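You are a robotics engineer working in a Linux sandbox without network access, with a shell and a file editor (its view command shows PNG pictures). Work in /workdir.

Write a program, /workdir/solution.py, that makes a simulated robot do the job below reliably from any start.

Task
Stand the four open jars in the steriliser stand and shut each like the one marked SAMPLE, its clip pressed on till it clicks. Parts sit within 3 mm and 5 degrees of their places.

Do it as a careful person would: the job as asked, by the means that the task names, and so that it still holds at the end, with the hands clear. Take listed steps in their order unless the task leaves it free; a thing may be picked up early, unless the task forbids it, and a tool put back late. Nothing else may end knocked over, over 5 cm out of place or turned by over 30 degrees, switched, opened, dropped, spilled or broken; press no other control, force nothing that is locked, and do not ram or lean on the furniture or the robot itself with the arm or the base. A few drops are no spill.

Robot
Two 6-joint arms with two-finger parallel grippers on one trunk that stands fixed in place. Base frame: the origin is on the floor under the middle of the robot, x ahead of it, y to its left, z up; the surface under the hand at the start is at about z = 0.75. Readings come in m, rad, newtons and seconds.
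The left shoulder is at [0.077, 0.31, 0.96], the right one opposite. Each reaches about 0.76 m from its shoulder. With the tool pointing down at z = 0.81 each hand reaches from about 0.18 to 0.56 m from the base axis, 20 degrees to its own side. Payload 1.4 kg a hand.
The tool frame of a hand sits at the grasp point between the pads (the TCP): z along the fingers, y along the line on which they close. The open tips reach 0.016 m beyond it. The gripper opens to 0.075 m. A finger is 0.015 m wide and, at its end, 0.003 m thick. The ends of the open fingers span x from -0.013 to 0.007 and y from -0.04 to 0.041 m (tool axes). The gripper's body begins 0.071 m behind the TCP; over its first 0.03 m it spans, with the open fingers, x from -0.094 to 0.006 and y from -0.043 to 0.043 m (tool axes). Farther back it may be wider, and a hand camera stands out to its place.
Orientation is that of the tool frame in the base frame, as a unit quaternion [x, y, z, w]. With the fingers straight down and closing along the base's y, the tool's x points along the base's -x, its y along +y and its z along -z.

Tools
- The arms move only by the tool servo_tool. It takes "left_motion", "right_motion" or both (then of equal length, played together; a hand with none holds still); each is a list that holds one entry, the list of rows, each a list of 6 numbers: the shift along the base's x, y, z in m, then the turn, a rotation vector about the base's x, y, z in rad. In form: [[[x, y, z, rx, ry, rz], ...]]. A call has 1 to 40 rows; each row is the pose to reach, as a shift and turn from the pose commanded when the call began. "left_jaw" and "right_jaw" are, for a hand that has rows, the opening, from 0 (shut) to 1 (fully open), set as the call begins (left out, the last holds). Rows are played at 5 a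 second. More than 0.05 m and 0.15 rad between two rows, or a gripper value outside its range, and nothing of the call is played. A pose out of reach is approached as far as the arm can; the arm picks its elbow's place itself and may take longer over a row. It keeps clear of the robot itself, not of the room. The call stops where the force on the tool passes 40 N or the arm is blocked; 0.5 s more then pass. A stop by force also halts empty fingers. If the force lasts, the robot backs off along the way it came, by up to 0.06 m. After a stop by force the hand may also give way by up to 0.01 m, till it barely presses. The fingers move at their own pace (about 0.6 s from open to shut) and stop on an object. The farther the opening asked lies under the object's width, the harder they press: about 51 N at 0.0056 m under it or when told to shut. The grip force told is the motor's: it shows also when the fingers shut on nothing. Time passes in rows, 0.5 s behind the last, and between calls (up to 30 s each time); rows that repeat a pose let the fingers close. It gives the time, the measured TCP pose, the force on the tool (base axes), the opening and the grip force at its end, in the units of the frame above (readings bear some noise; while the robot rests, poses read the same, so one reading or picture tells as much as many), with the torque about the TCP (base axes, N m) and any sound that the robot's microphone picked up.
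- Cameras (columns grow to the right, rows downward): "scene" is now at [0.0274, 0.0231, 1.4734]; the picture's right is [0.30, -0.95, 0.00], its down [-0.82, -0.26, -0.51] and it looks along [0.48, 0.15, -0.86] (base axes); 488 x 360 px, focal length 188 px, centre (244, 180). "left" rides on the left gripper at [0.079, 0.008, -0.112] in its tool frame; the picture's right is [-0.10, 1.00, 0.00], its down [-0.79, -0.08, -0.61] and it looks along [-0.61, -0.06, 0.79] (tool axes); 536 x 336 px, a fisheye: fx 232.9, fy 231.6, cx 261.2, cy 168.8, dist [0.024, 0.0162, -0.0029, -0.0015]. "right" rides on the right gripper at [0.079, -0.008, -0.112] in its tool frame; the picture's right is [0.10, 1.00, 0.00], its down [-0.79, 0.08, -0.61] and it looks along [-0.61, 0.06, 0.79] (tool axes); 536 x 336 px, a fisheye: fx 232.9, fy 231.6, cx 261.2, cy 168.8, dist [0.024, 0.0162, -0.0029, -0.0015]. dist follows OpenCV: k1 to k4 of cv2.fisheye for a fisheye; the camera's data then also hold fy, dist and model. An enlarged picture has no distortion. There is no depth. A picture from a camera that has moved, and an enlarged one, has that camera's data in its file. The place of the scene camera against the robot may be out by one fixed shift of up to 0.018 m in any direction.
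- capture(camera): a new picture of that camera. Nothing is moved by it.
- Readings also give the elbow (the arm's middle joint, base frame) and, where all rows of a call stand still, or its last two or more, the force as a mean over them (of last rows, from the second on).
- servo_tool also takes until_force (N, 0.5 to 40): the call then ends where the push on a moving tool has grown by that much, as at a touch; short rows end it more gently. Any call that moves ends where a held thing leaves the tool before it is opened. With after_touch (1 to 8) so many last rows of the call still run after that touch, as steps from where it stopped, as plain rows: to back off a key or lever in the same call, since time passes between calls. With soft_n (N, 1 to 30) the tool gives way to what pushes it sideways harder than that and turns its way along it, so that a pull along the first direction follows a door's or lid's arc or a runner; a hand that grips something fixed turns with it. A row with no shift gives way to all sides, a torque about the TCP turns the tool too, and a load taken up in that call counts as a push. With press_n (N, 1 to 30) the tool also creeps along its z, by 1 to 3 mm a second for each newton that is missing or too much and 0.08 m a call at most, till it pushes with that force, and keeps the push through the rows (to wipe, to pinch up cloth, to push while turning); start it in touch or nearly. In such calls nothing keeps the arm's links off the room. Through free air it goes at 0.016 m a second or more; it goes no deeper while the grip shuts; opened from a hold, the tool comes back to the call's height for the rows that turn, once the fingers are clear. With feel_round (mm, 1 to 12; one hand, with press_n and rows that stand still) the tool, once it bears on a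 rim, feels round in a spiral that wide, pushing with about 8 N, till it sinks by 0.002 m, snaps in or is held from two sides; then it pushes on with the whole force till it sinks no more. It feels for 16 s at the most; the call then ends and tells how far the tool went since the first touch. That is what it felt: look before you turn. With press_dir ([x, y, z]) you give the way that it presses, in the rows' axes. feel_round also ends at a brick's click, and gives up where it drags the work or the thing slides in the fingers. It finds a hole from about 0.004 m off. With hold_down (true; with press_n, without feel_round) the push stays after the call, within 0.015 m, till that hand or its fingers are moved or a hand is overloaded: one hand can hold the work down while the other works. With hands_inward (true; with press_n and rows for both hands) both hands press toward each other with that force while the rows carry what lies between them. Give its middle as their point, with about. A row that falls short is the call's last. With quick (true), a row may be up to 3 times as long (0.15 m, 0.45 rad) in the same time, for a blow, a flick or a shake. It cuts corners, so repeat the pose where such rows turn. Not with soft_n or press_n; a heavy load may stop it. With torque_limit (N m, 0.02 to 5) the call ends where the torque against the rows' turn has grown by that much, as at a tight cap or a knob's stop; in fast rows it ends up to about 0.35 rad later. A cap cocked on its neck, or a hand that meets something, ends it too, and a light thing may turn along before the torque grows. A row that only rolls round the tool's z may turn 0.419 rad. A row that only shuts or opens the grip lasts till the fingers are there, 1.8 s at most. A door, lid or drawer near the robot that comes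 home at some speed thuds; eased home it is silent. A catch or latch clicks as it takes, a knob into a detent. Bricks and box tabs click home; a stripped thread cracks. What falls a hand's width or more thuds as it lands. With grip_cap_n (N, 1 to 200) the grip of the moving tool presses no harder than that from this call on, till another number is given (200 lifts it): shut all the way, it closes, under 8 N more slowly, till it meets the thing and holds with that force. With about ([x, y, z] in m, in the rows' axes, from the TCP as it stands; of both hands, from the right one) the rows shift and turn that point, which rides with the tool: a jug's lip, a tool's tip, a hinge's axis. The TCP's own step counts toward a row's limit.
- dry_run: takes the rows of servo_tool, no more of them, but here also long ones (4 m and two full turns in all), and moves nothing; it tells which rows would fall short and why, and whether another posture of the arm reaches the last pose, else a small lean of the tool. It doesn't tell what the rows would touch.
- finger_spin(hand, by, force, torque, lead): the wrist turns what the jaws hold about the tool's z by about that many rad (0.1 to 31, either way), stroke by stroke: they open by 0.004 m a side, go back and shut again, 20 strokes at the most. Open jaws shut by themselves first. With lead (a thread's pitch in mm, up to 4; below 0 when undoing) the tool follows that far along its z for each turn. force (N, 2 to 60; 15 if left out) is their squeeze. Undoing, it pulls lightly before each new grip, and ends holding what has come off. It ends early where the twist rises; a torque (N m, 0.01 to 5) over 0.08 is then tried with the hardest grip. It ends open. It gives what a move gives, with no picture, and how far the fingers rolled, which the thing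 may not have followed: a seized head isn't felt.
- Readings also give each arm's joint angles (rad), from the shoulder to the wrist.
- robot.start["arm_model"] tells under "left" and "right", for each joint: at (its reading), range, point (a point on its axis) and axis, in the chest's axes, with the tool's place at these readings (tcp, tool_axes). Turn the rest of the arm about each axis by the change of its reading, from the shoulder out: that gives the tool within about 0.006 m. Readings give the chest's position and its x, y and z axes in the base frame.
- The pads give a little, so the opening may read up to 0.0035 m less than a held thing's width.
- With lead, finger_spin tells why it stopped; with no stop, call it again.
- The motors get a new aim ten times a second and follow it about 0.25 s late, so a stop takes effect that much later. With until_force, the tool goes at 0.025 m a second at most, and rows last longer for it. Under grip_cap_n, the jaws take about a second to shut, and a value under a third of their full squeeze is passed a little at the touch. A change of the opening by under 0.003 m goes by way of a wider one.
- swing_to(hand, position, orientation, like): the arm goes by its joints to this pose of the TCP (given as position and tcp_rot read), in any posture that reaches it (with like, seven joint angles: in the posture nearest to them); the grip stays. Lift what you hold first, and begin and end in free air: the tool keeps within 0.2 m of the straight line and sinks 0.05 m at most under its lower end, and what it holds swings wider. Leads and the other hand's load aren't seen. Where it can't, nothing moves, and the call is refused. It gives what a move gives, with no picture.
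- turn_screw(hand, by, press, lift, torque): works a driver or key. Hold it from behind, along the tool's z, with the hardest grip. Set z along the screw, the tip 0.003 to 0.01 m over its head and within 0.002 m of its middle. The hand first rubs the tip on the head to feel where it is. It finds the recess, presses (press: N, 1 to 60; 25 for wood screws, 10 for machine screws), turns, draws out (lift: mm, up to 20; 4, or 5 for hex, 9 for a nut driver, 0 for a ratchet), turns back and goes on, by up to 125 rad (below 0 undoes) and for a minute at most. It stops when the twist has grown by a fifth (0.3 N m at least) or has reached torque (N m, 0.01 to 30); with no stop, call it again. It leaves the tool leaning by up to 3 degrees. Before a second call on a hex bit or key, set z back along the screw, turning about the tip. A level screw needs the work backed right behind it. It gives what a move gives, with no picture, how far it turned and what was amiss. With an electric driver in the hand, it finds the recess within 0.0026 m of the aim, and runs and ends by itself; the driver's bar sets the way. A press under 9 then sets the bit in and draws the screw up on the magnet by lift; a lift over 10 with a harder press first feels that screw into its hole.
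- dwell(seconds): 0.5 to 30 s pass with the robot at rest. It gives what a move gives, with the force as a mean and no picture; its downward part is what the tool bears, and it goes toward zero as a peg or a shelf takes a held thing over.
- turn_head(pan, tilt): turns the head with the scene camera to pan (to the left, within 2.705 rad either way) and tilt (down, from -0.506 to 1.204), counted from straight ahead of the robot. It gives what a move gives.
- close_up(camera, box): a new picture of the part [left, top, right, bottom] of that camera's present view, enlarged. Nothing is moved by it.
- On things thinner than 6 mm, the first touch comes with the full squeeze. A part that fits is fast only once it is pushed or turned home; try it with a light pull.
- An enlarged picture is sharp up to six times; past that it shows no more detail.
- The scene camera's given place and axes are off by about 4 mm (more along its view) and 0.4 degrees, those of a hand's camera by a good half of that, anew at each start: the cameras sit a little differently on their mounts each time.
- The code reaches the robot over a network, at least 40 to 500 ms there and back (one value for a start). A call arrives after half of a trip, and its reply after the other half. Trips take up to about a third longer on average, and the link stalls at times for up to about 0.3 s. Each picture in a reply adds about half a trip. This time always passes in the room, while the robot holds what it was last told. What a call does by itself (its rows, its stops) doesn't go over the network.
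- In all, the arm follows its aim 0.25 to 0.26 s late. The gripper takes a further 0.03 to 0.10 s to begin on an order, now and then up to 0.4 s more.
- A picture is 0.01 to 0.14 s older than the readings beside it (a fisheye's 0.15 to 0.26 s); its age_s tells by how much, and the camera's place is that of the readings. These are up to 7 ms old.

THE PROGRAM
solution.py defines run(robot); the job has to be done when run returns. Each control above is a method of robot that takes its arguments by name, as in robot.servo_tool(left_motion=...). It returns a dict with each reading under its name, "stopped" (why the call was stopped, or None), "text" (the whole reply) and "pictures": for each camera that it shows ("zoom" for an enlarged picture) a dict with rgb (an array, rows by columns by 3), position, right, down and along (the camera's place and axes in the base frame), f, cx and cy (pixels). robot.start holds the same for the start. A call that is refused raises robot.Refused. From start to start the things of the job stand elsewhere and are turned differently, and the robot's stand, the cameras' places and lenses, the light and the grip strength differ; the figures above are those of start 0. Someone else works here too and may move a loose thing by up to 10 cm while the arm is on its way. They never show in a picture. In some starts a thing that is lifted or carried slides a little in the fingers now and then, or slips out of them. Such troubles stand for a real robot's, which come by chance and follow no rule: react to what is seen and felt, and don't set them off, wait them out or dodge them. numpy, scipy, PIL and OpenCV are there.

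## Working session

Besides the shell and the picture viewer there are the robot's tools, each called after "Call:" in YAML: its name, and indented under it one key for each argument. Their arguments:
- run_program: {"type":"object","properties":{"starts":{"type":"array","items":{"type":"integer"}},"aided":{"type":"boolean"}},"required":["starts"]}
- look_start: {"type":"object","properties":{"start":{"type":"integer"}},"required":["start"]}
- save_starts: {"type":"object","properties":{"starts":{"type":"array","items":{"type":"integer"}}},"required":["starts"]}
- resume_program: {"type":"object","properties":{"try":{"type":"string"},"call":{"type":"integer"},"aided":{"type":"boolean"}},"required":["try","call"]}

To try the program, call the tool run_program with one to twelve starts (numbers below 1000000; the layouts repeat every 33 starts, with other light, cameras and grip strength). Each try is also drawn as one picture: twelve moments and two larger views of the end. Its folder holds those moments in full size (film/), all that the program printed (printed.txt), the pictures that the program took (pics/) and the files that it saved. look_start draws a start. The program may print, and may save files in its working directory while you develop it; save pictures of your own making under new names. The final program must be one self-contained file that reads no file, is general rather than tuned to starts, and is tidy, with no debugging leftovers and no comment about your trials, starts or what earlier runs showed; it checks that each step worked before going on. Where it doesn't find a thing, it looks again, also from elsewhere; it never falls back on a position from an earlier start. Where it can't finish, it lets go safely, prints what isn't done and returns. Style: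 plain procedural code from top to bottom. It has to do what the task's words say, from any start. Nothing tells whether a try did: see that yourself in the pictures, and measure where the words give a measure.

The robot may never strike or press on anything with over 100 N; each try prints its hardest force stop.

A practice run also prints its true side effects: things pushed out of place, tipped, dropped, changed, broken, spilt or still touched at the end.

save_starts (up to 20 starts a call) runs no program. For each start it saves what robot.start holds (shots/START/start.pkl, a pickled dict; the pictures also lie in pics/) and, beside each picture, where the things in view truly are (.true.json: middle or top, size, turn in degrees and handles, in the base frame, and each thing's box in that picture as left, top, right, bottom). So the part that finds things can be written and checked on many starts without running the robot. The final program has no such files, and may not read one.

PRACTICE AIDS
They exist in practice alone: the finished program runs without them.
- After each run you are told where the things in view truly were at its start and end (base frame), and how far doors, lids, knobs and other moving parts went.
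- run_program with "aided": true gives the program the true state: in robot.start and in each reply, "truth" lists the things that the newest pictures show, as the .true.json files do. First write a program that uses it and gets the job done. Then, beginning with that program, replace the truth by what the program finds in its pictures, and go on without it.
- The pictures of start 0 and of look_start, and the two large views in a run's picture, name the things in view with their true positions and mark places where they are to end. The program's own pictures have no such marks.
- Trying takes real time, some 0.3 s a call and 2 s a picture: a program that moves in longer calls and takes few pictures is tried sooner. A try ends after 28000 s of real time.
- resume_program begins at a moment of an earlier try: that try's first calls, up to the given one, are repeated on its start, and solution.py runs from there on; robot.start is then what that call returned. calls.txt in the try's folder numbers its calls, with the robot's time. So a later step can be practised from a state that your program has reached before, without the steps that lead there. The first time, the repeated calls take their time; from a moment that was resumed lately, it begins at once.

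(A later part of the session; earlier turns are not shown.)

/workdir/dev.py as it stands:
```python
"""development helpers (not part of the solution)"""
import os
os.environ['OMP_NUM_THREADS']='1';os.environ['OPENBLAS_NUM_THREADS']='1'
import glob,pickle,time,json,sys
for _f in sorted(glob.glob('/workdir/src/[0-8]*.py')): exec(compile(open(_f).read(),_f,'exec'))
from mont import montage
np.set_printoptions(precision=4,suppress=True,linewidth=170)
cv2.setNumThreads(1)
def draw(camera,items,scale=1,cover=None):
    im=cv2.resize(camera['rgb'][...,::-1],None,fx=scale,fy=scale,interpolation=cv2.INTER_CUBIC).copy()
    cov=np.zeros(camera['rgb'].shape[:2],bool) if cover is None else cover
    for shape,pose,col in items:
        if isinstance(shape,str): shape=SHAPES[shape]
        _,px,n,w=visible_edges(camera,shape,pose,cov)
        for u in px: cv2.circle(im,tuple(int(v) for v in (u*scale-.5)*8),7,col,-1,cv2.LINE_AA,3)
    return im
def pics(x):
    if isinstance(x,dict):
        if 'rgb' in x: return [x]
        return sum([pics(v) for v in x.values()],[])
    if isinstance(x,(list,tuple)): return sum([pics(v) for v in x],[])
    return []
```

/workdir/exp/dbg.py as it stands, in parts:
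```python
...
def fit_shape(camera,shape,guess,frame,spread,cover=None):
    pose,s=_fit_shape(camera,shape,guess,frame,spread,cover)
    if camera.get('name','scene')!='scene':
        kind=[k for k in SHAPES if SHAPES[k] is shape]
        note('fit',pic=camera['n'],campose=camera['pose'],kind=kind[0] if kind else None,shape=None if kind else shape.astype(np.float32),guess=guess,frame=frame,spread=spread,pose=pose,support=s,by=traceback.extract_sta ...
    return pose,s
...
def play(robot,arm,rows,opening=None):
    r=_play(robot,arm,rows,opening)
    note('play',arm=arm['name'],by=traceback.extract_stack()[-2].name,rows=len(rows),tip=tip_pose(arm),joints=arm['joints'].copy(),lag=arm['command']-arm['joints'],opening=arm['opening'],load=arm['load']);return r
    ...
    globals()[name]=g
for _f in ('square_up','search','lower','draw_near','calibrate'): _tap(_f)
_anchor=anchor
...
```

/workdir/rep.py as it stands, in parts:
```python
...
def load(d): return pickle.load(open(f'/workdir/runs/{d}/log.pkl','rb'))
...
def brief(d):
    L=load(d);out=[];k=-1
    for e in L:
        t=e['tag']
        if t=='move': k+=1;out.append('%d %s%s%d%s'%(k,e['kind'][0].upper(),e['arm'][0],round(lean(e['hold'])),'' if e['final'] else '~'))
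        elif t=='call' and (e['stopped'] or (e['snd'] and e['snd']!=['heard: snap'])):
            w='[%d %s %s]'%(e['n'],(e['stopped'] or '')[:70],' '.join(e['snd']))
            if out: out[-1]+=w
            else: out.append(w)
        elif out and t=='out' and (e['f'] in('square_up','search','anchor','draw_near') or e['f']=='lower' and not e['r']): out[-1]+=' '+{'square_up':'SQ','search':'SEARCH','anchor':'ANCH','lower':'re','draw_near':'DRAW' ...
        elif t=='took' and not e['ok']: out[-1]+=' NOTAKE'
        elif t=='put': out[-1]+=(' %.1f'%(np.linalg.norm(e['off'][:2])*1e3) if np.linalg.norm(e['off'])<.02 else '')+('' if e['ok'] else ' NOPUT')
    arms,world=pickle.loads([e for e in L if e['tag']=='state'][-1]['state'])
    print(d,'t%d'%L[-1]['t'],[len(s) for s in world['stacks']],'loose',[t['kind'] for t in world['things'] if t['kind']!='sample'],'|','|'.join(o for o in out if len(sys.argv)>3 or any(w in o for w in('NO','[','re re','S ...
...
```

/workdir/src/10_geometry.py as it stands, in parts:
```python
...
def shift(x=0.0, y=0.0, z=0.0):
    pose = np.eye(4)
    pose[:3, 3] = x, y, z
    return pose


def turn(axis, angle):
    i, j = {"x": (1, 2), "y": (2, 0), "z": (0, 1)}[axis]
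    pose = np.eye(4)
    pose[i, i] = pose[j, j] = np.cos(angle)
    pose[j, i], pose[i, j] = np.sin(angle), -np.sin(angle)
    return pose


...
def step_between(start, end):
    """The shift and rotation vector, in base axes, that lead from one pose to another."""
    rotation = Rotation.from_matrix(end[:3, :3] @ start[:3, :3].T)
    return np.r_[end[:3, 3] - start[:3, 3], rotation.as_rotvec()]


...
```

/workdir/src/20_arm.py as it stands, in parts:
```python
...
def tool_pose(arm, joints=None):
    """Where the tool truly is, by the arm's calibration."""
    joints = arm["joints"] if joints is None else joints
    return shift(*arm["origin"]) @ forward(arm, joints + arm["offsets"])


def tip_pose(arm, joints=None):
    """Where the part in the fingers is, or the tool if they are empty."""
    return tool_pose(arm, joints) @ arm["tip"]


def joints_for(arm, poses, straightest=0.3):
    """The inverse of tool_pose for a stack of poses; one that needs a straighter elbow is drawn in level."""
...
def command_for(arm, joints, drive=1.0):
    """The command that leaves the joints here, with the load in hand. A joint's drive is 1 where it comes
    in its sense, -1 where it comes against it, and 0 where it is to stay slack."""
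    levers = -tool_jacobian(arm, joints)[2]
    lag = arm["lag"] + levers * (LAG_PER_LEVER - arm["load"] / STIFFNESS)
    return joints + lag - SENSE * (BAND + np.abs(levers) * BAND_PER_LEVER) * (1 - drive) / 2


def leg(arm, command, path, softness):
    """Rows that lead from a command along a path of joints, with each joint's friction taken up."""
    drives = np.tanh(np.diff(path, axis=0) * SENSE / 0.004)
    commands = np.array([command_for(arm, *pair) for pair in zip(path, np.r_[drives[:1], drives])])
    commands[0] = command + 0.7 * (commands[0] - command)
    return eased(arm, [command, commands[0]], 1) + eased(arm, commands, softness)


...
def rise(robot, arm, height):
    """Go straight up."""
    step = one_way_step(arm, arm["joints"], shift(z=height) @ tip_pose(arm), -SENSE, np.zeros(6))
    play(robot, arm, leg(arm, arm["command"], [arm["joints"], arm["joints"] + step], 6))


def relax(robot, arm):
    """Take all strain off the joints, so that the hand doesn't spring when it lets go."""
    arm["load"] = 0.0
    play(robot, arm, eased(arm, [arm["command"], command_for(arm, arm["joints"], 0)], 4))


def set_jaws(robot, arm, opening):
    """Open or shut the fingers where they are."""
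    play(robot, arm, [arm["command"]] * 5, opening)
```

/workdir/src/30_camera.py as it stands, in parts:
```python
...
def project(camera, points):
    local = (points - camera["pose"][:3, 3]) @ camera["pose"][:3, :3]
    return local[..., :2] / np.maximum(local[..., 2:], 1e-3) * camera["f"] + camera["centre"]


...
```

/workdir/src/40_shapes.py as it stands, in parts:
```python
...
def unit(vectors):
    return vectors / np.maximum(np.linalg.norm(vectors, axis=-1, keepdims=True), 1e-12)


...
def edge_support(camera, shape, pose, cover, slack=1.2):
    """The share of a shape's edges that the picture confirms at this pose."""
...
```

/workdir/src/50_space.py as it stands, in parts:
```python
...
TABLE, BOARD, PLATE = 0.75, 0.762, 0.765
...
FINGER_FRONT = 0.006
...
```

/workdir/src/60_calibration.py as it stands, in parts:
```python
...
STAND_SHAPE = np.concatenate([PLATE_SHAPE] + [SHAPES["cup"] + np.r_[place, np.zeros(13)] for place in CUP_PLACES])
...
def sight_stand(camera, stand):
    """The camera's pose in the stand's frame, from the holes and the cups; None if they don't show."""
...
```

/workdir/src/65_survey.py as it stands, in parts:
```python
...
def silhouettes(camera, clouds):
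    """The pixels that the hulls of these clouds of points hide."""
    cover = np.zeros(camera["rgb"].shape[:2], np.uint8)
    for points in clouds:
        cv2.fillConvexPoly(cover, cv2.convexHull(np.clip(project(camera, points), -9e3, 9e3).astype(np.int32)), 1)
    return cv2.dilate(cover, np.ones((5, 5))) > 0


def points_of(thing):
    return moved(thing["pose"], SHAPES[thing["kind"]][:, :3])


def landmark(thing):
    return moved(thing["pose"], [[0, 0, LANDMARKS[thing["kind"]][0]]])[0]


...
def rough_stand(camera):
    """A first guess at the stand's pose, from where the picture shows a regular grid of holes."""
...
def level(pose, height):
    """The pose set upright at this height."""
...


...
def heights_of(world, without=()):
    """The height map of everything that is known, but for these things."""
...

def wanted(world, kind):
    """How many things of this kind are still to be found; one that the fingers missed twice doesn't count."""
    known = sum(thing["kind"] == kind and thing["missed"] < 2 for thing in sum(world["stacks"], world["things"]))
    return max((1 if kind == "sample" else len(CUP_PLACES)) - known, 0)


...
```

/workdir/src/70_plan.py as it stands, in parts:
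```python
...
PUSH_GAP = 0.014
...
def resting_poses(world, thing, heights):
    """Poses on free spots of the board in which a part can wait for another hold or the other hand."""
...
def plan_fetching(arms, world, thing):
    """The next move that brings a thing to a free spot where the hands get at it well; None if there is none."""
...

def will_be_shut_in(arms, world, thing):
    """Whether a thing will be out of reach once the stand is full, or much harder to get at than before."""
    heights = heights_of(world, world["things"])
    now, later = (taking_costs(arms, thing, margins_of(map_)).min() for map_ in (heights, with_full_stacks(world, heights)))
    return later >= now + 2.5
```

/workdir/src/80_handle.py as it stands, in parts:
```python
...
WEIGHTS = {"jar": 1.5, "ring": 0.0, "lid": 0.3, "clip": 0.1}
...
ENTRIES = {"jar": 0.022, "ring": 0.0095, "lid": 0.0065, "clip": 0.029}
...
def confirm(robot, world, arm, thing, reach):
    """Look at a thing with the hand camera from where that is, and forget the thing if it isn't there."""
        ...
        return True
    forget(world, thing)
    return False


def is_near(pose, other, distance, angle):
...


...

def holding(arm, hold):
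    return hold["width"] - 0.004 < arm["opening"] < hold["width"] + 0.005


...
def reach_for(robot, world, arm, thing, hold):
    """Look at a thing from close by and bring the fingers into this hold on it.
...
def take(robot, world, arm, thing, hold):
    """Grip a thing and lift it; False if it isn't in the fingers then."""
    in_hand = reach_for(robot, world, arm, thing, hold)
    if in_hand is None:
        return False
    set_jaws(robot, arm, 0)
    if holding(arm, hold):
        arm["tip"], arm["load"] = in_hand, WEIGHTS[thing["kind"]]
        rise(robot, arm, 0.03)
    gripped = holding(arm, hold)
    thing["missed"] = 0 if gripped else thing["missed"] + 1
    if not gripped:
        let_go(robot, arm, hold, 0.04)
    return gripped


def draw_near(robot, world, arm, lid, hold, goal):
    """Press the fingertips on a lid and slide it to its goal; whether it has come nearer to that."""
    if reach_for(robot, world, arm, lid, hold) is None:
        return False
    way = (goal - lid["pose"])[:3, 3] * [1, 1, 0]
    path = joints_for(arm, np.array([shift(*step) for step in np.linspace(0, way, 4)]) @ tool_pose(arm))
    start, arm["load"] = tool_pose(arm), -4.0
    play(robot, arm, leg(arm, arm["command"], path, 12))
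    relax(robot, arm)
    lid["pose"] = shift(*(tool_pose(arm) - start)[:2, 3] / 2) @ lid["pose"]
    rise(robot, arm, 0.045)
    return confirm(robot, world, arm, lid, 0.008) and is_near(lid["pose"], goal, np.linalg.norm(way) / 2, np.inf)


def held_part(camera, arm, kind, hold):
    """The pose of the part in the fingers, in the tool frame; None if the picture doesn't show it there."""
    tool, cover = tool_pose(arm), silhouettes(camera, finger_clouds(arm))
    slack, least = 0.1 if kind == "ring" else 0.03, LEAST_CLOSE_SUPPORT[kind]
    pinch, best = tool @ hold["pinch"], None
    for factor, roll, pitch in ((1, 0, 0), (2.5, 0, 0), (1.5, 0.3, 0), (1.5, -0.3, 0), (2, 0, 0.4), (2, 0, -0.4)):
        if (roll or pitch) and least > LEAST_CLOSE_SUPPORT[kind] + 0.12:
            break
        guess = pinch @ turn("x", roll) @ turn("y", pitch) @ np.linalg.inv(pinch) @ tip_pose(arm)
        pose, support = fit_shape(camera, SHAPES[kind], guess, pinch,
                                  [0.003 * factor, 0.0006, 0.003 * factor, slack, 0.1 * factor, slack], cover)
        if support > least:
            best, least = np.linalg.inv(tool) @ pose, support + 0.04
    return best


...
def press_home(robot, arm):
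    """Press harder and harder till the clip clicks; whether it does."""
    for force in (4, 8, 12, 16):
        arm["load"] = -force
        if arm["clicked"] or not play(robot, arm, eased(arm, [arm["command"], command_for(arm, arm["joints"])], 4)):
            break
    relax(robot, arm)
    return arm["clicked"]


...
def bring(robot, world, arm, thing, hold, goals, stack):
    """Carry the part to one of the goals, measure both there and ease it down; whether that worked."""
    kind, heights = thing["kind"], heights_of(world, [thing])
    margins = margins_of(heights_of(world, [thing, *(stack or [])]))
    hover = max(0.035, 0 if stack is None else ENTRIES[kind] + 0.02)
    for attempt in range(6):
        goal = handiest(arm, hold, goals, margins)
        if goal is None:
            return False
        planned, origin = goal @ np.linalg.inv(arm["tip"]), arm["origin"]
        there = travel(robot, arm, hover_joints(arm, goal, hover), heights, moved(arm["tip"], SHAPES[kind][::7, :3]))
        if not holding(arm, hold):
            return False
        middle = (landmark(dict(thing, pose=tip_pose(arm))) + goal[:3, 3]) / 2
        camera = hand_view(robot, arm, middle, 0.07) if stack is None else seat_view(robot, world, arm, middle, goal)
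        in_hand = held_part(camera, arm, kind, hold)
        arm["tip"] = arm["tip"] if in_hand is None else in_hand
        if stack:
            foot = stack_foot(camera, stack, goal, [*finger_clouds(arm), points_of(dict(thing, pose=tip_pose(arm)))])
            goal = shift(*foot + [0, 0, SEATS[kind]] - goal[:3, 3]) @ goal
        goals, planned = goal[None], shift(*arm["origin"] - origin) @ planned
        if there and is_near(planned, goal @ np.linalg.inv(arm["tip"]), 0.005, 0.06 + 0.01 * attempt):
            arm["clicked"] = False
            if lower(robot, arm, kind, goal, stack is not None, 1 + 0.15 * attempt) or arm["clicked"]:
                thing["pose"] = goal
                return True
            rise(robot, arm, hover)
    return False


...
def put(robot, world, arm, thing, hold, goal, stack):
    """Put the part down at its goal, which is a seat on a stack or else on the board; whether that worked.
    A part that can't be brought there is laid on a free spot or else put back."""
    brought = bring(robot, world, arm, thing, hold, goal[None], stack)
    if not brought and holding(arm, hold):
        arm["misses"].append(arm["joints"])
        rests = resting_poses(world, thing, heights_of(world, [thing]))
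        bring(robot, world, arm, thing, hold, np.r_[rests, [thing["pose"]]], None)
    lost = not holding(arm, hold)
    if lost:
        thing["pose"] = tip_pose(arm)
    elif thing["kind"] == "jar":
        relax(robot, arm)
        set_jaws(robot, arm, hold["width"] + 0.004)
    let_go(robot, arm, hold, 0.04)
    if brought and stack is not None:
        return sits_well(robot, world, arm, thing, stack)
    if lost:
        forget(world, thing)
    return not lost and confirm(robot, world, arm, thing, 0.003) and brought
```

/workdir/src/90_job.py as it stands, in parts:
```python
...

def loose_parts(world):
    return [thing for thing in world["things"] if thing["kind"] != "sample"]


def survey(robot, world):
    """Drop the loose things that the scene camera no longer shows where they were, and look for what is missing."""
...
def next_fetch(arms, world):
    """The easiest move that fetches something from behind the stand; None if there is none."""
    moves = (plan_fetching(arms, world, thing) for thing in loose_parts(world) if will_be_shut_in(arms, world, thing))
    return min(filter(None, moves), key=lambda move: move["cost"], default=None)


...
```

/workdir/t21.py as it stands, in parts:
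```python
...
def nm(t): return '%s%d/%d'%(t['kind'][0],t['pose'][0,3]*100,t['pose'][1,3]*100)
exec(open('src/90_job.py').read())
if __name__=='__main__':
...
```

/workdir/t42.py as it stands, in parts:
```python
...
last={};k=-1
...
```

```bash
cd /workdir && cat sh.py; python3 sh.py 026_start98:558,1000,1183,1191,1374 026_start98p:558 ; python3 rep.py 026_start98 19 24 2>&1 | grep -E '^#|took|put|!!|refit' | cut -c1-150 | head -30
```

```text
"""sh.py RUN:pic,pic RUN:pic ... -> pics/m.png"""
src=open('rep.py').read().split("if sys.argv[1:2]")[0];exec(src)
ims=[]
for a in sys.argv[1:]:
    d,ns=a.split(':');plain=d.endswith('p');d=d.rstrip('p')
    for n in ns.split(','):
        show(d,[int(n)],'pics/_t.png',cols=1,scale=.66,plain=plain);ims.append(cv2.resize(cv2.imread('pics/_t.png'),(354,354)))
while len(ims)%min(4,len(ims)): ims.append(ims[0]*0)
c=min(4,len(ims));cv2.imwrite('pics/m.png',np.concatenate([np.concatenate(ims[i:i+c],1) for i in range(0,len(ims),c)]))
#19 n1377 t2698 lid right -14° [ 216. -169.  760.]->[292. -85. 762.] rest cost 6.5 cpu 1
  fit1382 refit lid 0.10 (-0.9 3.4 -0.2|0.3 0.2 0.2)
  took False 74.7
  fit1559 refit clip 0.58 (0.3 0.4 0.1|-0.1 -0.0 -0.0)
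  fit1565 refit lid 0.29 (2.5 -4.8 -0.3|-1.1 -11.4 0.2)
#20 n1568 t3086 lid left -14° [ 216. -169.  760.]->[368. 202. 832.] SEAT cost 6.6 cpu 2
  fit1573 refit lid 0.10 (0.6 -1.3 -0.7|-0.6 1.1 -0.4)
  took False 75.0
#21 n1634 t3218 lid right -20° [ 215. -156.  762.]->[262. -85. 762.] rest cost 7.0 cpu 1
  fit1639 refit lid 0.08 (-1.6 -7.1 0.1|-0.7 1.9 -0.3)
  took False 74.7
  fit1817 refit clip 0.59 (-0.3 -0.4 -0.2|0.0 0.1 0.0)
  fit1823 refit lid 0.31 (2.2 -5.1 -0.9|0.1 -12.1 0.9)
#22 n1826 t3611 lid left -29° [ 215. -169.  760.]->[368. 202. 832.] SEAT cost 7.1 cpu 1
  fit1831 refit lid 0.43 (-0.5 1.9 7.4|-1.4 -1.7 -0.7)
  fit1837 refit lid 0.42 (-0.0 0.0 0.5|-1.1 -0.8 -0.6)
  took True 56.8
  fit1866 refit lid 0.64 (0.3 0.1 -0.6|-0.1 0.2 -0.0)
  put True (369.2 201.6 832.7) (1.7 -0.5 0.2)
#23 n1876 t3704 clip right 35° [ 562. -101.  752.]->[265. 245. 762.] rest cost 6.4 cpu 3
  fit1881 refit clip 0.65 (-0.4 1.2 1.3|0.8 -1.0 0.1)
  fit1893 refit clip 0.62 (0.1 0.1 0.3|0.1 -0.4 0.1)
  took True 15.2
  fit1919 refit clip 0.48 (1.8 -1.4 -0.1|-3.0 0.9 -0.8)
  put True (267.7 248.3 769.9) (-100.0 45.7 -48.8)
#24 n1929 t3809 clip left 0° [268. 248. 770.]->[369. 202. 819.] SEAT cost 0.2 cpu 0
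  fit1934 refit clip 0.55 (-2.1 -1.6 -7.8|-2.2 1.7 0.5)
  fit1940 refit clip 0.59 (0.3 -0.4 -0.9|-0.1 0.2 -0.2)
  took True 16.8
  !! 1957 None ['heard: snap']
```

View /workdir/pics/m.png

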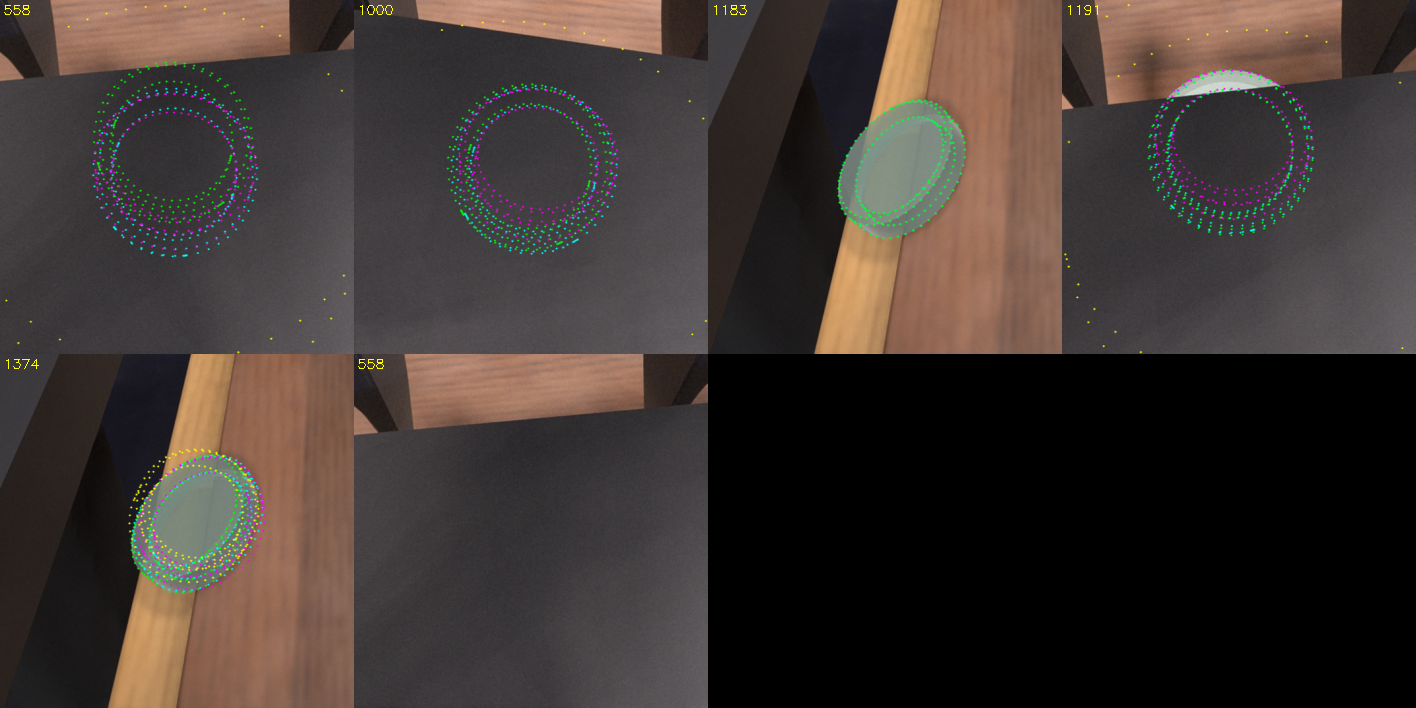

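```bash
cd /workdir && python3 sh.py 026_start66:847,857,863,946,961,975 026_start66p:847,961; python3 t42.py 026_start66 0 850 clip 2>&1 | grep -v '^#' | cut -c1-120 | head -20
```

```text
   113 clip [ 0.305 -0.181  0.802] -165.0 91
   123 clip [ 0.307 -0.184  0.77 ] -166.0 90
   768 clip [0.507 0.207 0.889] -76.0 8
   779 clip [0.508 0.208 0.84 ] -74.0 0
   813 clip [0.412 0.111 0.881] -45.0 5
   819 clip [0.413 0.11  0.889] -45.0 3
   832 clip [0.413 0.113 0.84 ] -44.0 0
```

View /workdir/pics/m.png

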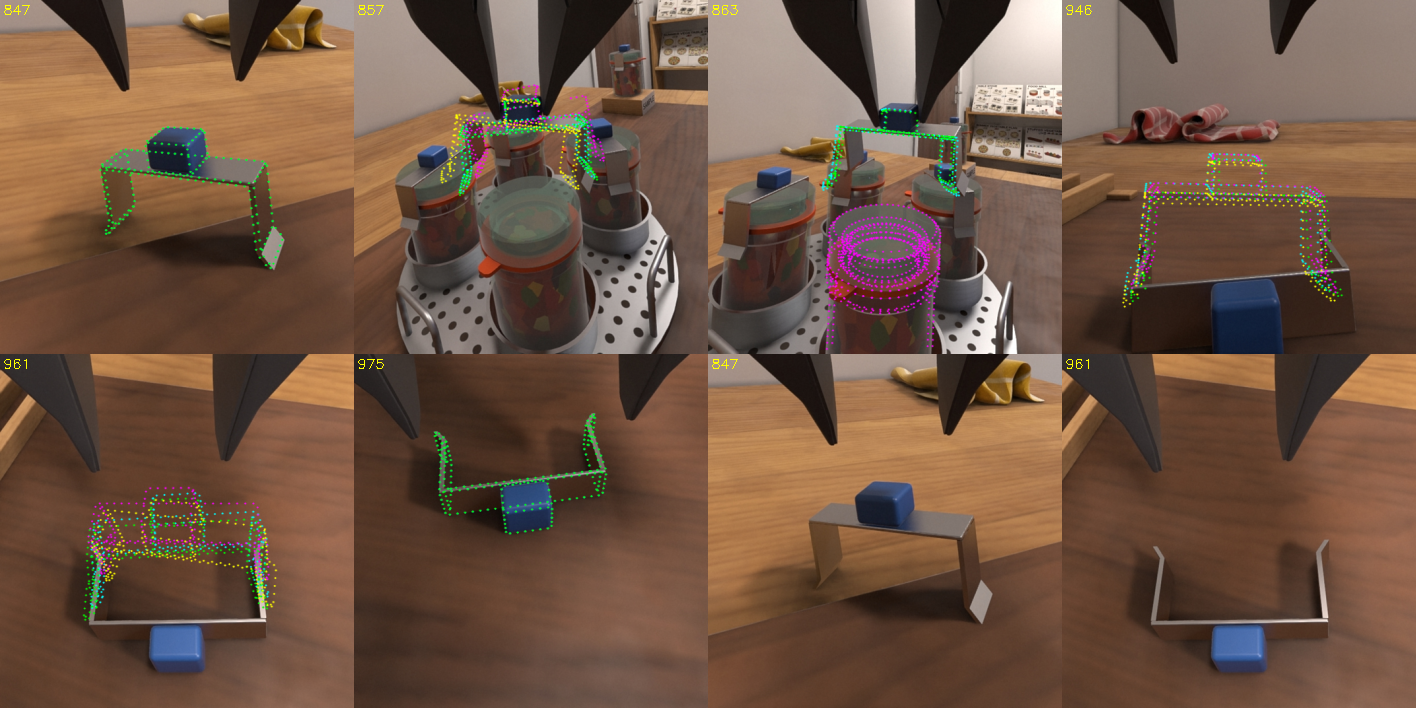

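```bash
cd /workdir && python3 - <<'E'
p='src/80_handle.py';s=open(p).read()
def rep(a,b,n=1):
    global s
    assert s.count(a)>=1,a
    if n==1: assert s.count(a)==1,(a,s.count(a))
    s=s.replace(a,b)
rep('''def holding(arm, hold):
    return hold["width"] - 0.004 < arm["opening"] < hold["width"] + 0.005
''','''def holding(arm):
    """Whether there is something between the fingers, which have been told to shut."""
    return arm["opening"] > 0.002
''')
rep('''    set_jaws(robot, arm, 0)
    if holding(arm, hold):
        arm["tip"], arm["load"] = in_hand, WEIGHTS[thing["kind"]]
        rise(robot, arm, 0.03)
    gripped = holding(arm, hold)
''','''    if thing["kind"] == "ring":
        relax(robot, arm)
    set_jaws(robot, arm, 0)
    gripped = abs(arm["opening"] - hold["width"]) < hold["play"]
    if gripped:
        arm["tip"], arm["load"] = in_hand, WEIGHTS[thing["kind"]]
        rise(robot, arm, 0.03)
        gripped = holding(arm)
''')
a=s.index('def draw_near');b=s.index('def held_part')
s=s[:a]+'''def push(robot, world, arm, lid, hold, goal):
    """Push a lid along the table with the shut fingertips; whether it has come nearer to its goal."""
    way = (goal - lid["pose"])[:3, 3]
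    if reach_for(robot, world, arm, lid, hold) is None:
        return False
    steps = np.linspace(0, way + unit(way) * (PUSH_GAP - FINGER_FRONT), 4)
    play(robot, arm, leg(arm, arm["command"], joints_for(arm, [shift(*step) for step in steps] @ tool_pose(arm)), 12))
    lid["pose"] = shift(*way) @ lid["pose"]
    goal = lid["pose"]
    rise(robot, arm, 0.045)
    return confirm(robot, world, arm, lid, 0.008) and is_near(lid["pose"], goal, np.linalg.norm(way) / 2, np.inf)


'''+s[b:]
rep('for force in (4, 8, 12, 16):','for force in (4, 7, 10, 13, 16):')
rep('command_for(arm, arm["joints"])], 4)):','command_for(arm, arm["joints"])], 3)):')
rep('''    hover = max(0.035, 0 if stack is None else ENTRIES[kind] + 0.02)
''','''    hover, taken = max(0.035, 0 if stack is None else ENTRIES[kind] + 0.02), arm["tip"]
''')
rep('''        if not holding(arm, hold):
            return False
        middle''','''        if not holding(arm):
            return False
        middle''')
rep('''        if stack:
            foot = stack_foot''','''        if stack is not None and not is_near(taken, arm["tip"], 0.02, 0.25):
            return False
        if stack:
            foot = stack_foot''')
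rep('''        if there and is_near(planned, goal @ np.linalg.inv(arm["tip"]), 0.005, 0.06 + 0.01 * attempt):
''','''        slack = 3 if stack is None and attempt else 1
        if there and is_near(planned, goal @ np.linalg.inv(arm["tip"]), 0.005 * slack, (0.06 + 0.01 * attempt) * slack):
''')
rep('''    if not brought and holding(arm, hold):
        arm["misses"].append(arm["joints"])
        rests = resting_poses(world, thing, heights_of(world, [thing]))
''','''    if not brought and holding(arm):
        arm["misses"].append(arm["joints"])
        rests = resting_poses(world, dict(thing, pose=tip_pose(arm)), heights_of(world, [thing]))
''')
rep('lost = not holding(arm, hold)','lost = not holding(arm)')
rep('set_jaws(robot, arm, hold["width"] + 0.004)','set_jaws(robot, arm, arm["opening"] + 0.005)')
open(p,'w').write(s)

p='src/70_plan.py';s=open(p).read()
rep('''def will_be_shut_in(''','''def plan_clearing(arms, world, thing):
    """The next move that fetches a thing, or else a neighbour that may be in the way; None if there is none."""
    near = [other for other in loose_parts(world) if is_near(other["pose"], thing["pose"], 0.09, np.inf)]
    near.sort(key=lambda other: np.linalg.norm(landmark(other) - landmark(thing)))
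    return next(filter(None, (plan_fetching(arms, world, other) for other in near)), None)


def will_be_shut_in(''')
open(p,'w').write(s)

p='src/90_job.py';s=open(p).read()
rep('moves = (plan_fetching(arms, world, thing) for thing in loose_parts','moves = (plan_clearing(arms, world, thing) for thing in loose_parts')
rep('''def loose_parts(world):
    return [thing for thing in world["things"] if thing["kind"] != "sample"]


''','')
open(p,'w').write(s)
p='src/65_survey.py';s=open(p).read()
rep('''def wanted(world, kind):''','''def loose_parts(world):
    return [thing for thing in world["things"] if thing["kind"] != "sample"]


def wanted(world, kind):''')
open(p,'w').write(s)
E
sed -i "s/'draw_near':'DRAW'/'push':'PUSH'/; s/'draw_near'/'push'/g" rep.py exp/dbg.py; cat dev.py | head -20
(python3 t21.py 14 12 0 23 > /tmp/a.txt 2>&1 & python3 t21.py 26 1 11 4 32 > /tmp/b.txt 2>&1; wait); cat /tmp/a.txt /tmp/b.txt
```

```text
"""development helpers (not part of the solution)"""
import os
os.environ['OMP_NUM_THREADS']='1';os.environ['OPENBLAS_NUM_THREADS']='1'
import glob,pickle,time,json,sys
for _f in sorted(glob.glob('/workdir/src/[0-8]*.py')): exec(compile(open(_f).read(),_f,'exec'))
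from mont import montage
np.set_printoptions(precision=4,suppress=True,linewidth=170)
cv2.setNumThreads(1)
def draw(camera,items,scale=1,cover=None):
    im=cv2.resize(camera['rgb'][...,::-1],None,fx=scale,fy=scale,interpolation=cv2.INTER_CUBIC).copy()
    cov=np.zeros(camera['rgb'].shape[:2],bool) if cover is None else cover
    for shape,pose,col in items:
        if isinstance(shape,str): shape=SHAPES[shape]
        _,px,n,w=visible_edges(camera,shape,pose,cov)
        for u in px: cv2.circle(im,tuple(int(v) for v in (u*scale-.5)*8),7,col,-1,cv2.LINE_AA,3)
    return im
def pics(x):
    if isinstance(x,dict):
        if 'rgb' in x: return [x]
        return sum([pics(v) for v in x.values()],[])
14 19 c70/-3:R-48f3.22(12)>c36/20 l69/2:L-12f0.0(23)>l69/0 l69/0:R46f8.55(18)>l35/0   28s
12 21 c72/14:L44f3.22(14)>c41/-1 c74/4:L90f5.12(39)>c42/1 j73/30:L50(6) l74/-15:R48f8.55(20)>l41/28 c42/1:L-100f2.66(20)>c44/27 c44/27:R-40f2.66(12)>c41/7   33s
0 20 c58/7:L130f2.66(21)>c30/-16 l52/-12:R10(4)>l36/-1 c59/0:R44f0.5.15(7)>c36/1 c30/-16:R50f2.66(14)>c33/31   35s
23 19 j59/22:L110(12)>j27/31 c55/-26:R110f2.66(23)>c27/-27 c27/-27:R50f2.66(13)>c29/31   44s
26 18 c70/5:R90f5.12(26)>c39/3 c39/3:R-40f2.66(12)>c36/8   20s
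1 20 j70/6:L54(5)>j37/-8 l70/-2:R48f2.56(13)>l36/24 c48/-13:R0f0.5.15(6)>c37/-14 c71/-22:R46f0.5.15(10)>c37/0   36s
11 20 j68/13:L130f3.53(18)>j42/0 j42/0:R56(8) c38/-19:R0(5)>c45/-6 c58/0:R30f0.5.15(6)>c35/0 c69/0:R52f3.15(13)>c35/0   55s
4 19 c61/5:L30(3)>c31/-8 c65/-17:R-130f2.66(28)>c33/-32 c33/-32:L-40f2.66(14)>c31/27   27s
32 18 l25/16:L0(2)>l34/-5 l20/-16:L-25(7) c54/0:R42(6) c55/-9:R35f0.5.15(6)>c34/-2   57s
```

```bash
cd /workdir && cat > t51.py <<'E'
# stand tracking in the logged overviews
from rep import *
rng=np.random.default_rng(1)
for d in sys.argv[1:]:
    L=load(d);view=None;k=0
    for e in L:
        if e['tag']=='view': view=e
        if e['tag']=='state' and view is not None:
            k+=1
            if k%4==1:
                arms,w=pickle.loads(e['state']);v=dict(view['cam'],rgb=cv2.imdecode(view['png'],1)[...,::-1].astype(np.float32),pose=w['scene']['pose'])
                cover=silhouettes(v,[points_of(t) for t in sum(w['stacks'],w['things'])]);t0=time.time()
                p,s=fit_shape(v,STAND_SHAPE,w['stand'],w['stand'],[.006,.006,0,0,0,.05],cover);o=''
                for r in (.01,.025,.05):
                    a=rng.uniform(0,7);g=w['stand']@shift(r*np.cos(a),r*np.sin(a))@turn('z',rng.normal(0,.07))
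                    q,s2=fit_shape(v,STAND_SHAPE,g,g,[.015,.015,0,0,0,.08],cover);o+=' | %.0f %.2f'%(np.linalg.norm((q-p)[:3,3])*1e3,s2)
                st=step_between(w['stand'],p)
                print(d[-2:],k,sum(map(len,w['stacks'])),'%.1f %.1f %.1f° s%.2f'%(st[0]*1e3,st[1]*1e3,np.degrees(st[5]),s),o,'%.1fs'%(time.time()-t0))
            view=None
E
python3 t51.py 026_start67 026_start71 026_start76 026_start92 026_start98 2>&1 | tail -40
```

```text
67 1 0 -1.5 -0.1 0.1° s0.69  | 0 0.69 | 0 0.69 | 40 0.43 0.7s
67 5 0 -1.3 -0.1 0.1° s0.69  | 0 0.69 | 0 0.69 | 41 0.41 0.6s
67 9 0 -8.2 -8.8 -4.0° s0.68  | 0 0.69 | 0 0.54 | 45 0.40 0.6s
67 13 0 -7.8 -9.1 -4.4° s0.68  | 1 0.69 | 1 0.69 | 26 0.49 0.6s
67 17 0 -8.1 -9.0 -4.2° s0.69  | 0 0.69 | 0 0.69 | 74 0.34 0.6s
67 21 0 -7.4 -9.2 -4.0° s0.68  | 0 0.69 | 14 0.54 | 66 0.42 0.5s
67 25 0 -6.9 -9.1 -4.0° s0.68  | 1 0.69 | 17 0.51 | 65 0.43 0.6s
67 29 0 -6.8 -9.3 -4.1° s0.68  | 0 0.69 | 0 0.69 | 19 0.51 0.6s
71 1 0 -1.0 -0.0 0.1° s0.69  | 0 0.70 | 0 0.69 | 20 0.50 0.6s
71 5 4 -0.2 0.1 3.0° s0.71  | 0 0.70 | 1 0.70 | 22 0.44 0.3s
71 9 7 -0.2 0.7 2.2° s0.70  | 1 0.71 | 1 0.70 | 34 0.40 0.3s
71 13 10 -0.2 -0.0 3.1° s0.70  | 0 0.71 | 26 0.62 | 27 0.43 0.3s
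71 17 14 -0.1 0.2 2.7° s0.70  | 0 0.72 | 0 0.71 | 47 0.57 0.2s
76 1 0 -1.4 0.0 0.1° s0.66  | 0 0.66 | 0 0.66 | 32 0.42 0.6s
76 5 3 -0.4 0.4 2.1° s0.68  | 0 0.68 | 0 0.67 | 32 0.41 0.4s
76 9 7 -0.3 0.1 2.8° s0.66  | 0 0.68 | 0 0.66 | 40 0.35 0.3s
76 13 10 -0.2 -0.2 2.6° s0.66  | 0 0.68 | 0 0.67 | 38 0.36 0.3s
76 17 13 0.0 -0.1 3.0° s0.67  | 0 0.69 | 0 0.67 | 42 0.50 0.3s
92 1 0 -0.9 -0.1 0.2° s0.69  | 0 0.69 | 0 0.69 | 32 0.44 0.6s
92 5 1 -1.2 0.0 0.3° s0.68  | 0 0.68 | 0 0.68 | 31 0.43 0.5s
92 9 4 -0.1 0.2 2.3° s0.68  | 0 0.67 | 0 0.65 | 36 0.40 0.3s
92 13 8 -0.1 -0.0 2.7° s0.67  | 0 0.67 | 0 0.66 | 6 0.47 0.3s
92 17 12 -0.1 0.2 2.4° s0.68  | 0 0.68 | 0 0.68 | 35 0.50 0.3s
92 21 15 0.0 0.2 2.8° s0.69  | 0 0.68 | 0 0.69 | 26 0.53 0.3s
98 1 0 -0.9 -0.1 0.2° s0.67  | 0 0.67 | 0 0.67 | 19 0.48 0.7s
98 5 3 -0.2 0.1 1.8° s0.68  | 0 0.69 | 0 0.69 | 31 0.38 0.4s
98 9 7 -0.2 0.2 1.6° s0.67  | 0 0.68 | 20 0.55 | 24 0.40 0.3s
98 13 11 -0.2 0.2 1.8° s0.67  | 0 0.68 | 1 0.66 | 28 0.46 0.2s
98 17 13 0.1 0.1 2.0° s0.67  | 0 0.67 | 0 0.67 | 21 0.42 0.3s
98 21 14 0.0 0.2 1.9° s0.68  | 0 0.67 | 0 0.66 | 36 0.34 0.3s
98 25 14 0.0 0.2 1.9° s0.67  | 0 0.67 | 0 0.64 | 21 0.53 0.3s
98 29 15 0.1 0.1 1.7° s0.68  | 0 0.67 | 0 0.67 | 36 0.44 0.3s
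```

```bash
cd /workdir && cat > t52.py <<'E'
from rep import *
L=load('026_start71');view=None;k=0;ims=[]
for e in L:
    if e['tag']=='truth':
        tr=e['truth'];tr=tr if isinstance(tr,list) else sum([v if isinstance(v,list) else v.get('things',[]) for v in tr.values()],[])
        S=[t for t in tr if 'stand' in t['name']];last=S[0] if S else None
    if e['tag']=='view': view=e
    if e['tag']=='state' and view is not None:
        k+=1
        if k in(1,9):
            arms,w=pickle.loads(e['state']);v=dict(view['cam'],rgb=cv2.imdecode(view['png'],1)[...,::-1].astype(np.float32),pose=w['scene']['pose'])
            cover=silhouettes(v,[points_of(t) for t in sum(w['stacks'],w['things'])])
            p,s=fit_shape(v,STAND_SHAPE,w['stand'],w['stand'],[.006,.006,0,0,0,.05],cover)
            print(s,edge_support(v,STAND_SHAPE,w['stand'],cover),last and (last['centre'],last.get('turn')))
            im=draw(dict(v,rgb=v['rgb'].astype(np.uint8)),[(STAND_SHAPE,p,(0,255,0)),(STAND_SHAPE,w['stand'],(0,0,255))],3,cover)
            c=(project(v,w['stand'][:3,3])*3).astype(int);ims.append(im[c[1]-370:c[1]+370,c[0]-400:c[0]+400])
        view=None
cv2.imwrite('pics/m.png',np.hstack(ims))
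E
python3 t52.py
```

```text
0.6926263047810026 0.6889865129336912 ([0.51, 0.06, 0.783], None)
0.7028109544349681 0.6758841503566966 ([0.51, 0.06, 0.783], None)
```

View /workdir/pics/m.png

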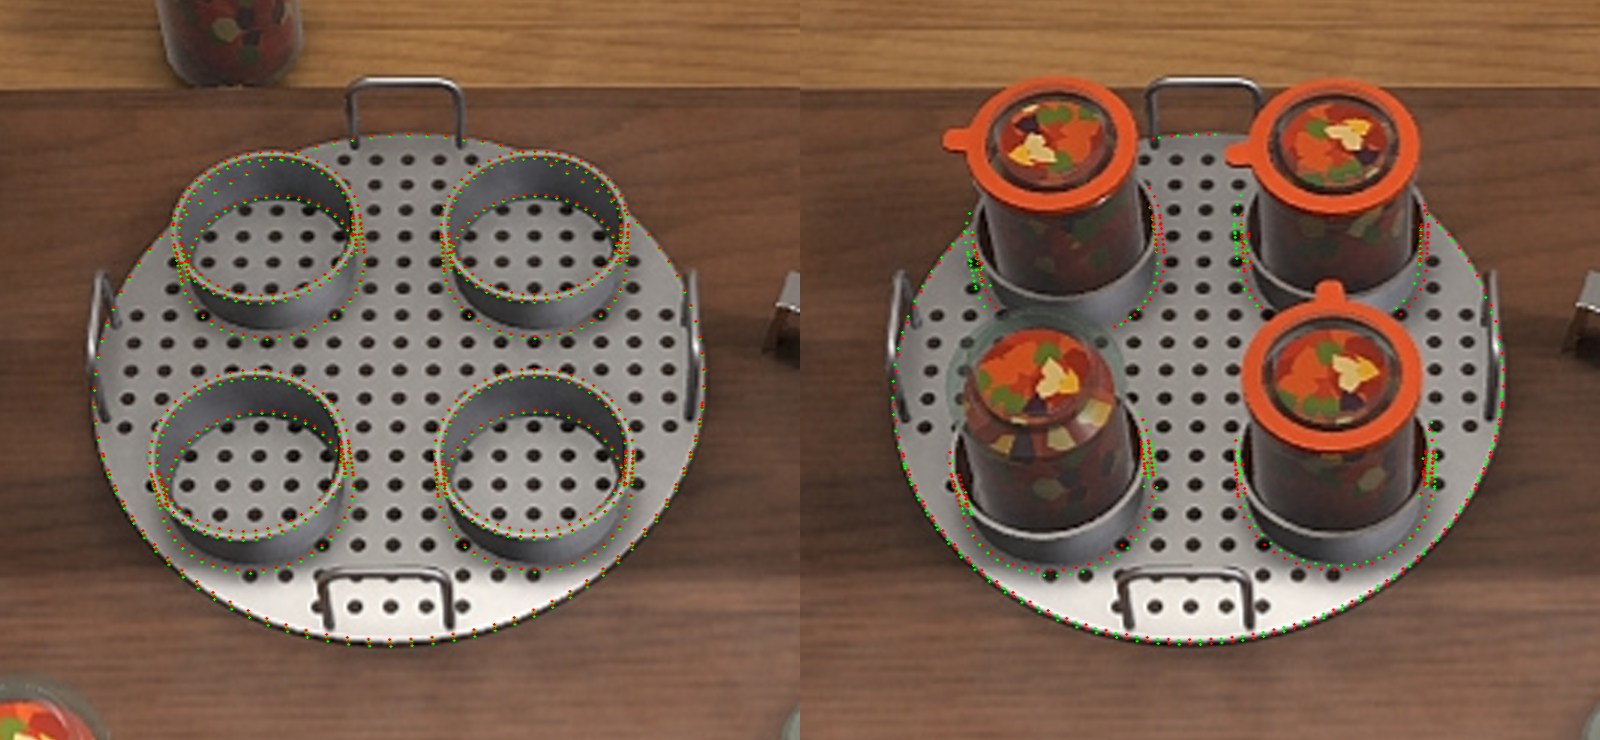

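```bash
cd /workdir && cat > t51.py <<'E'
# stand tracking in the logged overviews
from rep import *
for d in sys.argv[1:]:
    L=load(d);view=None;k=0;o=[];t0=time.time()
    for e in L:
        if e['tag']=='view': view=e
        if e['tag']=='state' and view is not None:
            k+=1
            if k%2==1:
                arms,w=pickle.loads(e['state']);v=dict(view['cam'],rgb=cv2.imdecode(view['png'],1)[...,::-1].astype(np.float32),pose=w['scene']['pose'])
                r=rough_stand(v);seen=None if r is None else sight_stand(v,r)
                if seen is None: o.append('-' if r is None else 'x')
                else:
                    st=step_between(w['stand'],level(v['pose']@np.linalg.inv(seen),PLATE));o.append('%.1f/%.1f'%(np.linalg.norm(st[:2])*1e3,np.degrees(st[5])))
            view=None
    print(d[-2:],' '.join(o),'%.1fs'%((time.time()-t0)/len(o)))
E
(python3 t51.py $(ls runs | grep ^026 | head -6) > /tmp/a.txt 2>&1 & python3 t51.py $(ls runs | grep ^026 | tail -6) > /tmp/b.txt 2>&1; wait); cat /tmp/a.txt /tmp/b.txt
```

```text
66 0.1/-0.0 0.1/-0.0 0.0/-0.0 0.0/-0.0 0.0/-0.0 0.1/-0.0 0.0/-0.0 0.0/-0.0 0.0/-0.0 0.1/-0.0 0.4/-0.0 0.4/-0.0 0.4/-0.1 0.6/-0.1 0.7/-0.1 1.0/-0.1 0.5s
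67 0.0/0.0 0.0/0.0 0.1/-0.0 11.5/-4.6 11.6/-4.6 11.5/-4.6 11.3/-4.6 11.3/-4.6 11.2/-4.5 11.1/-4.5 11.1/-4.5 11.0/-4.5 10.9/-4.5 10.9/-4.5 10.9/-4.5 10.9/-4.5 0.5s
70 0.1/-0.0 0.0/0.0 0.0/0.0 0.1/0.0 0.1/0.0 0.0/0.0 0.0/-0.0 0.1/-0.0 0.1/0.0 0.0/0.0 0.0/0.0 0.2/-0.1 0.5s
71 0.1/0.0 0.1/0.0 0.1/0.0 0.1/0.0 0.1/0.0 0.1/0.0 0.1/0.0 0.1/0.0 0.2/0.0 0.2/0.0 0.5s
72 0.0/-0.0 0.0/-0.0 0.0/-0.0 0.0/-0.0 0.0/-0.0 0.0/-0.0 0.0/-0.0 0.0/-0.0 0.0/-0.0 0.0/-0.0 0.0/-0.0 0.5s
76 0.0/-0.0 0.0/0.0 0.0/0.0 0.1/-0.0 0.1/-0.0 0.0/-0.0 0.0/-0.0 0.1/-0.0 0.4/0.0 0.5/0.0 0.5s
77 0.1/0.0 0.1/-0.0 0.1/0.0 0.1/-0.0 0.1/0.0 0.1/0.0 0.2/0.0 0.2/0.0 0.3/0.0 0.3/0.0 0.3/0.0 0.2/0.0 0.3/0.0 0.5s
78 0.0/0.0 0.1/-0.0 0.1/-0.0 0.1/-0.0 0.1/-0.0 0.0/-0.0 0.0/-0.0 0.1/-0.0 0.0/-0.0 0.1/-0.0 0.2/-0.0 0.5s
80 0.1/-0.0 0.2/0.0 0.2/0.0 0.2/0.0 0.3/0.0 0.3/0.0 0.2/0.0 0.2/0.0 0.2/0.0 0.3/0.0 0.3/0.0 0.3/0.0 0.3/0.0 0.3/0.0 0.3/0.0 0.3/0.0 0.5s
89 0.0/-0.0 0.0/0.0 0.0/0.0 0.0/0.0 0.1/-0.0 0.1/0.0 0.1/0.0 0.1/-0.0 0.1/-0.0 0.1/-0.0 0.1/-0.0 0.2/-0.0 0.5s
92 0.1/-0.0 0.1/-0.0 0.1/0.0 0.1/-0.0 0.2/0.0 0.1/0.0 0.1/0.0 0.2/0.0 0.2/0.0 0.3/0.0 0.4/0.0 0.5s
98 0.1/-0.0 0.1/-0.0 0.1/-0.0 0.0/-0.0 0.0/-0.0 0.1/-0.0 0.1/-0.0 0.2/-0.0 0.2/-0.0 0.3/-0.0 0.3/-0.0 0.3/-0.0 0.2/-0.0 0.3/-0.0 0.3/-0.0 0.5s
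```

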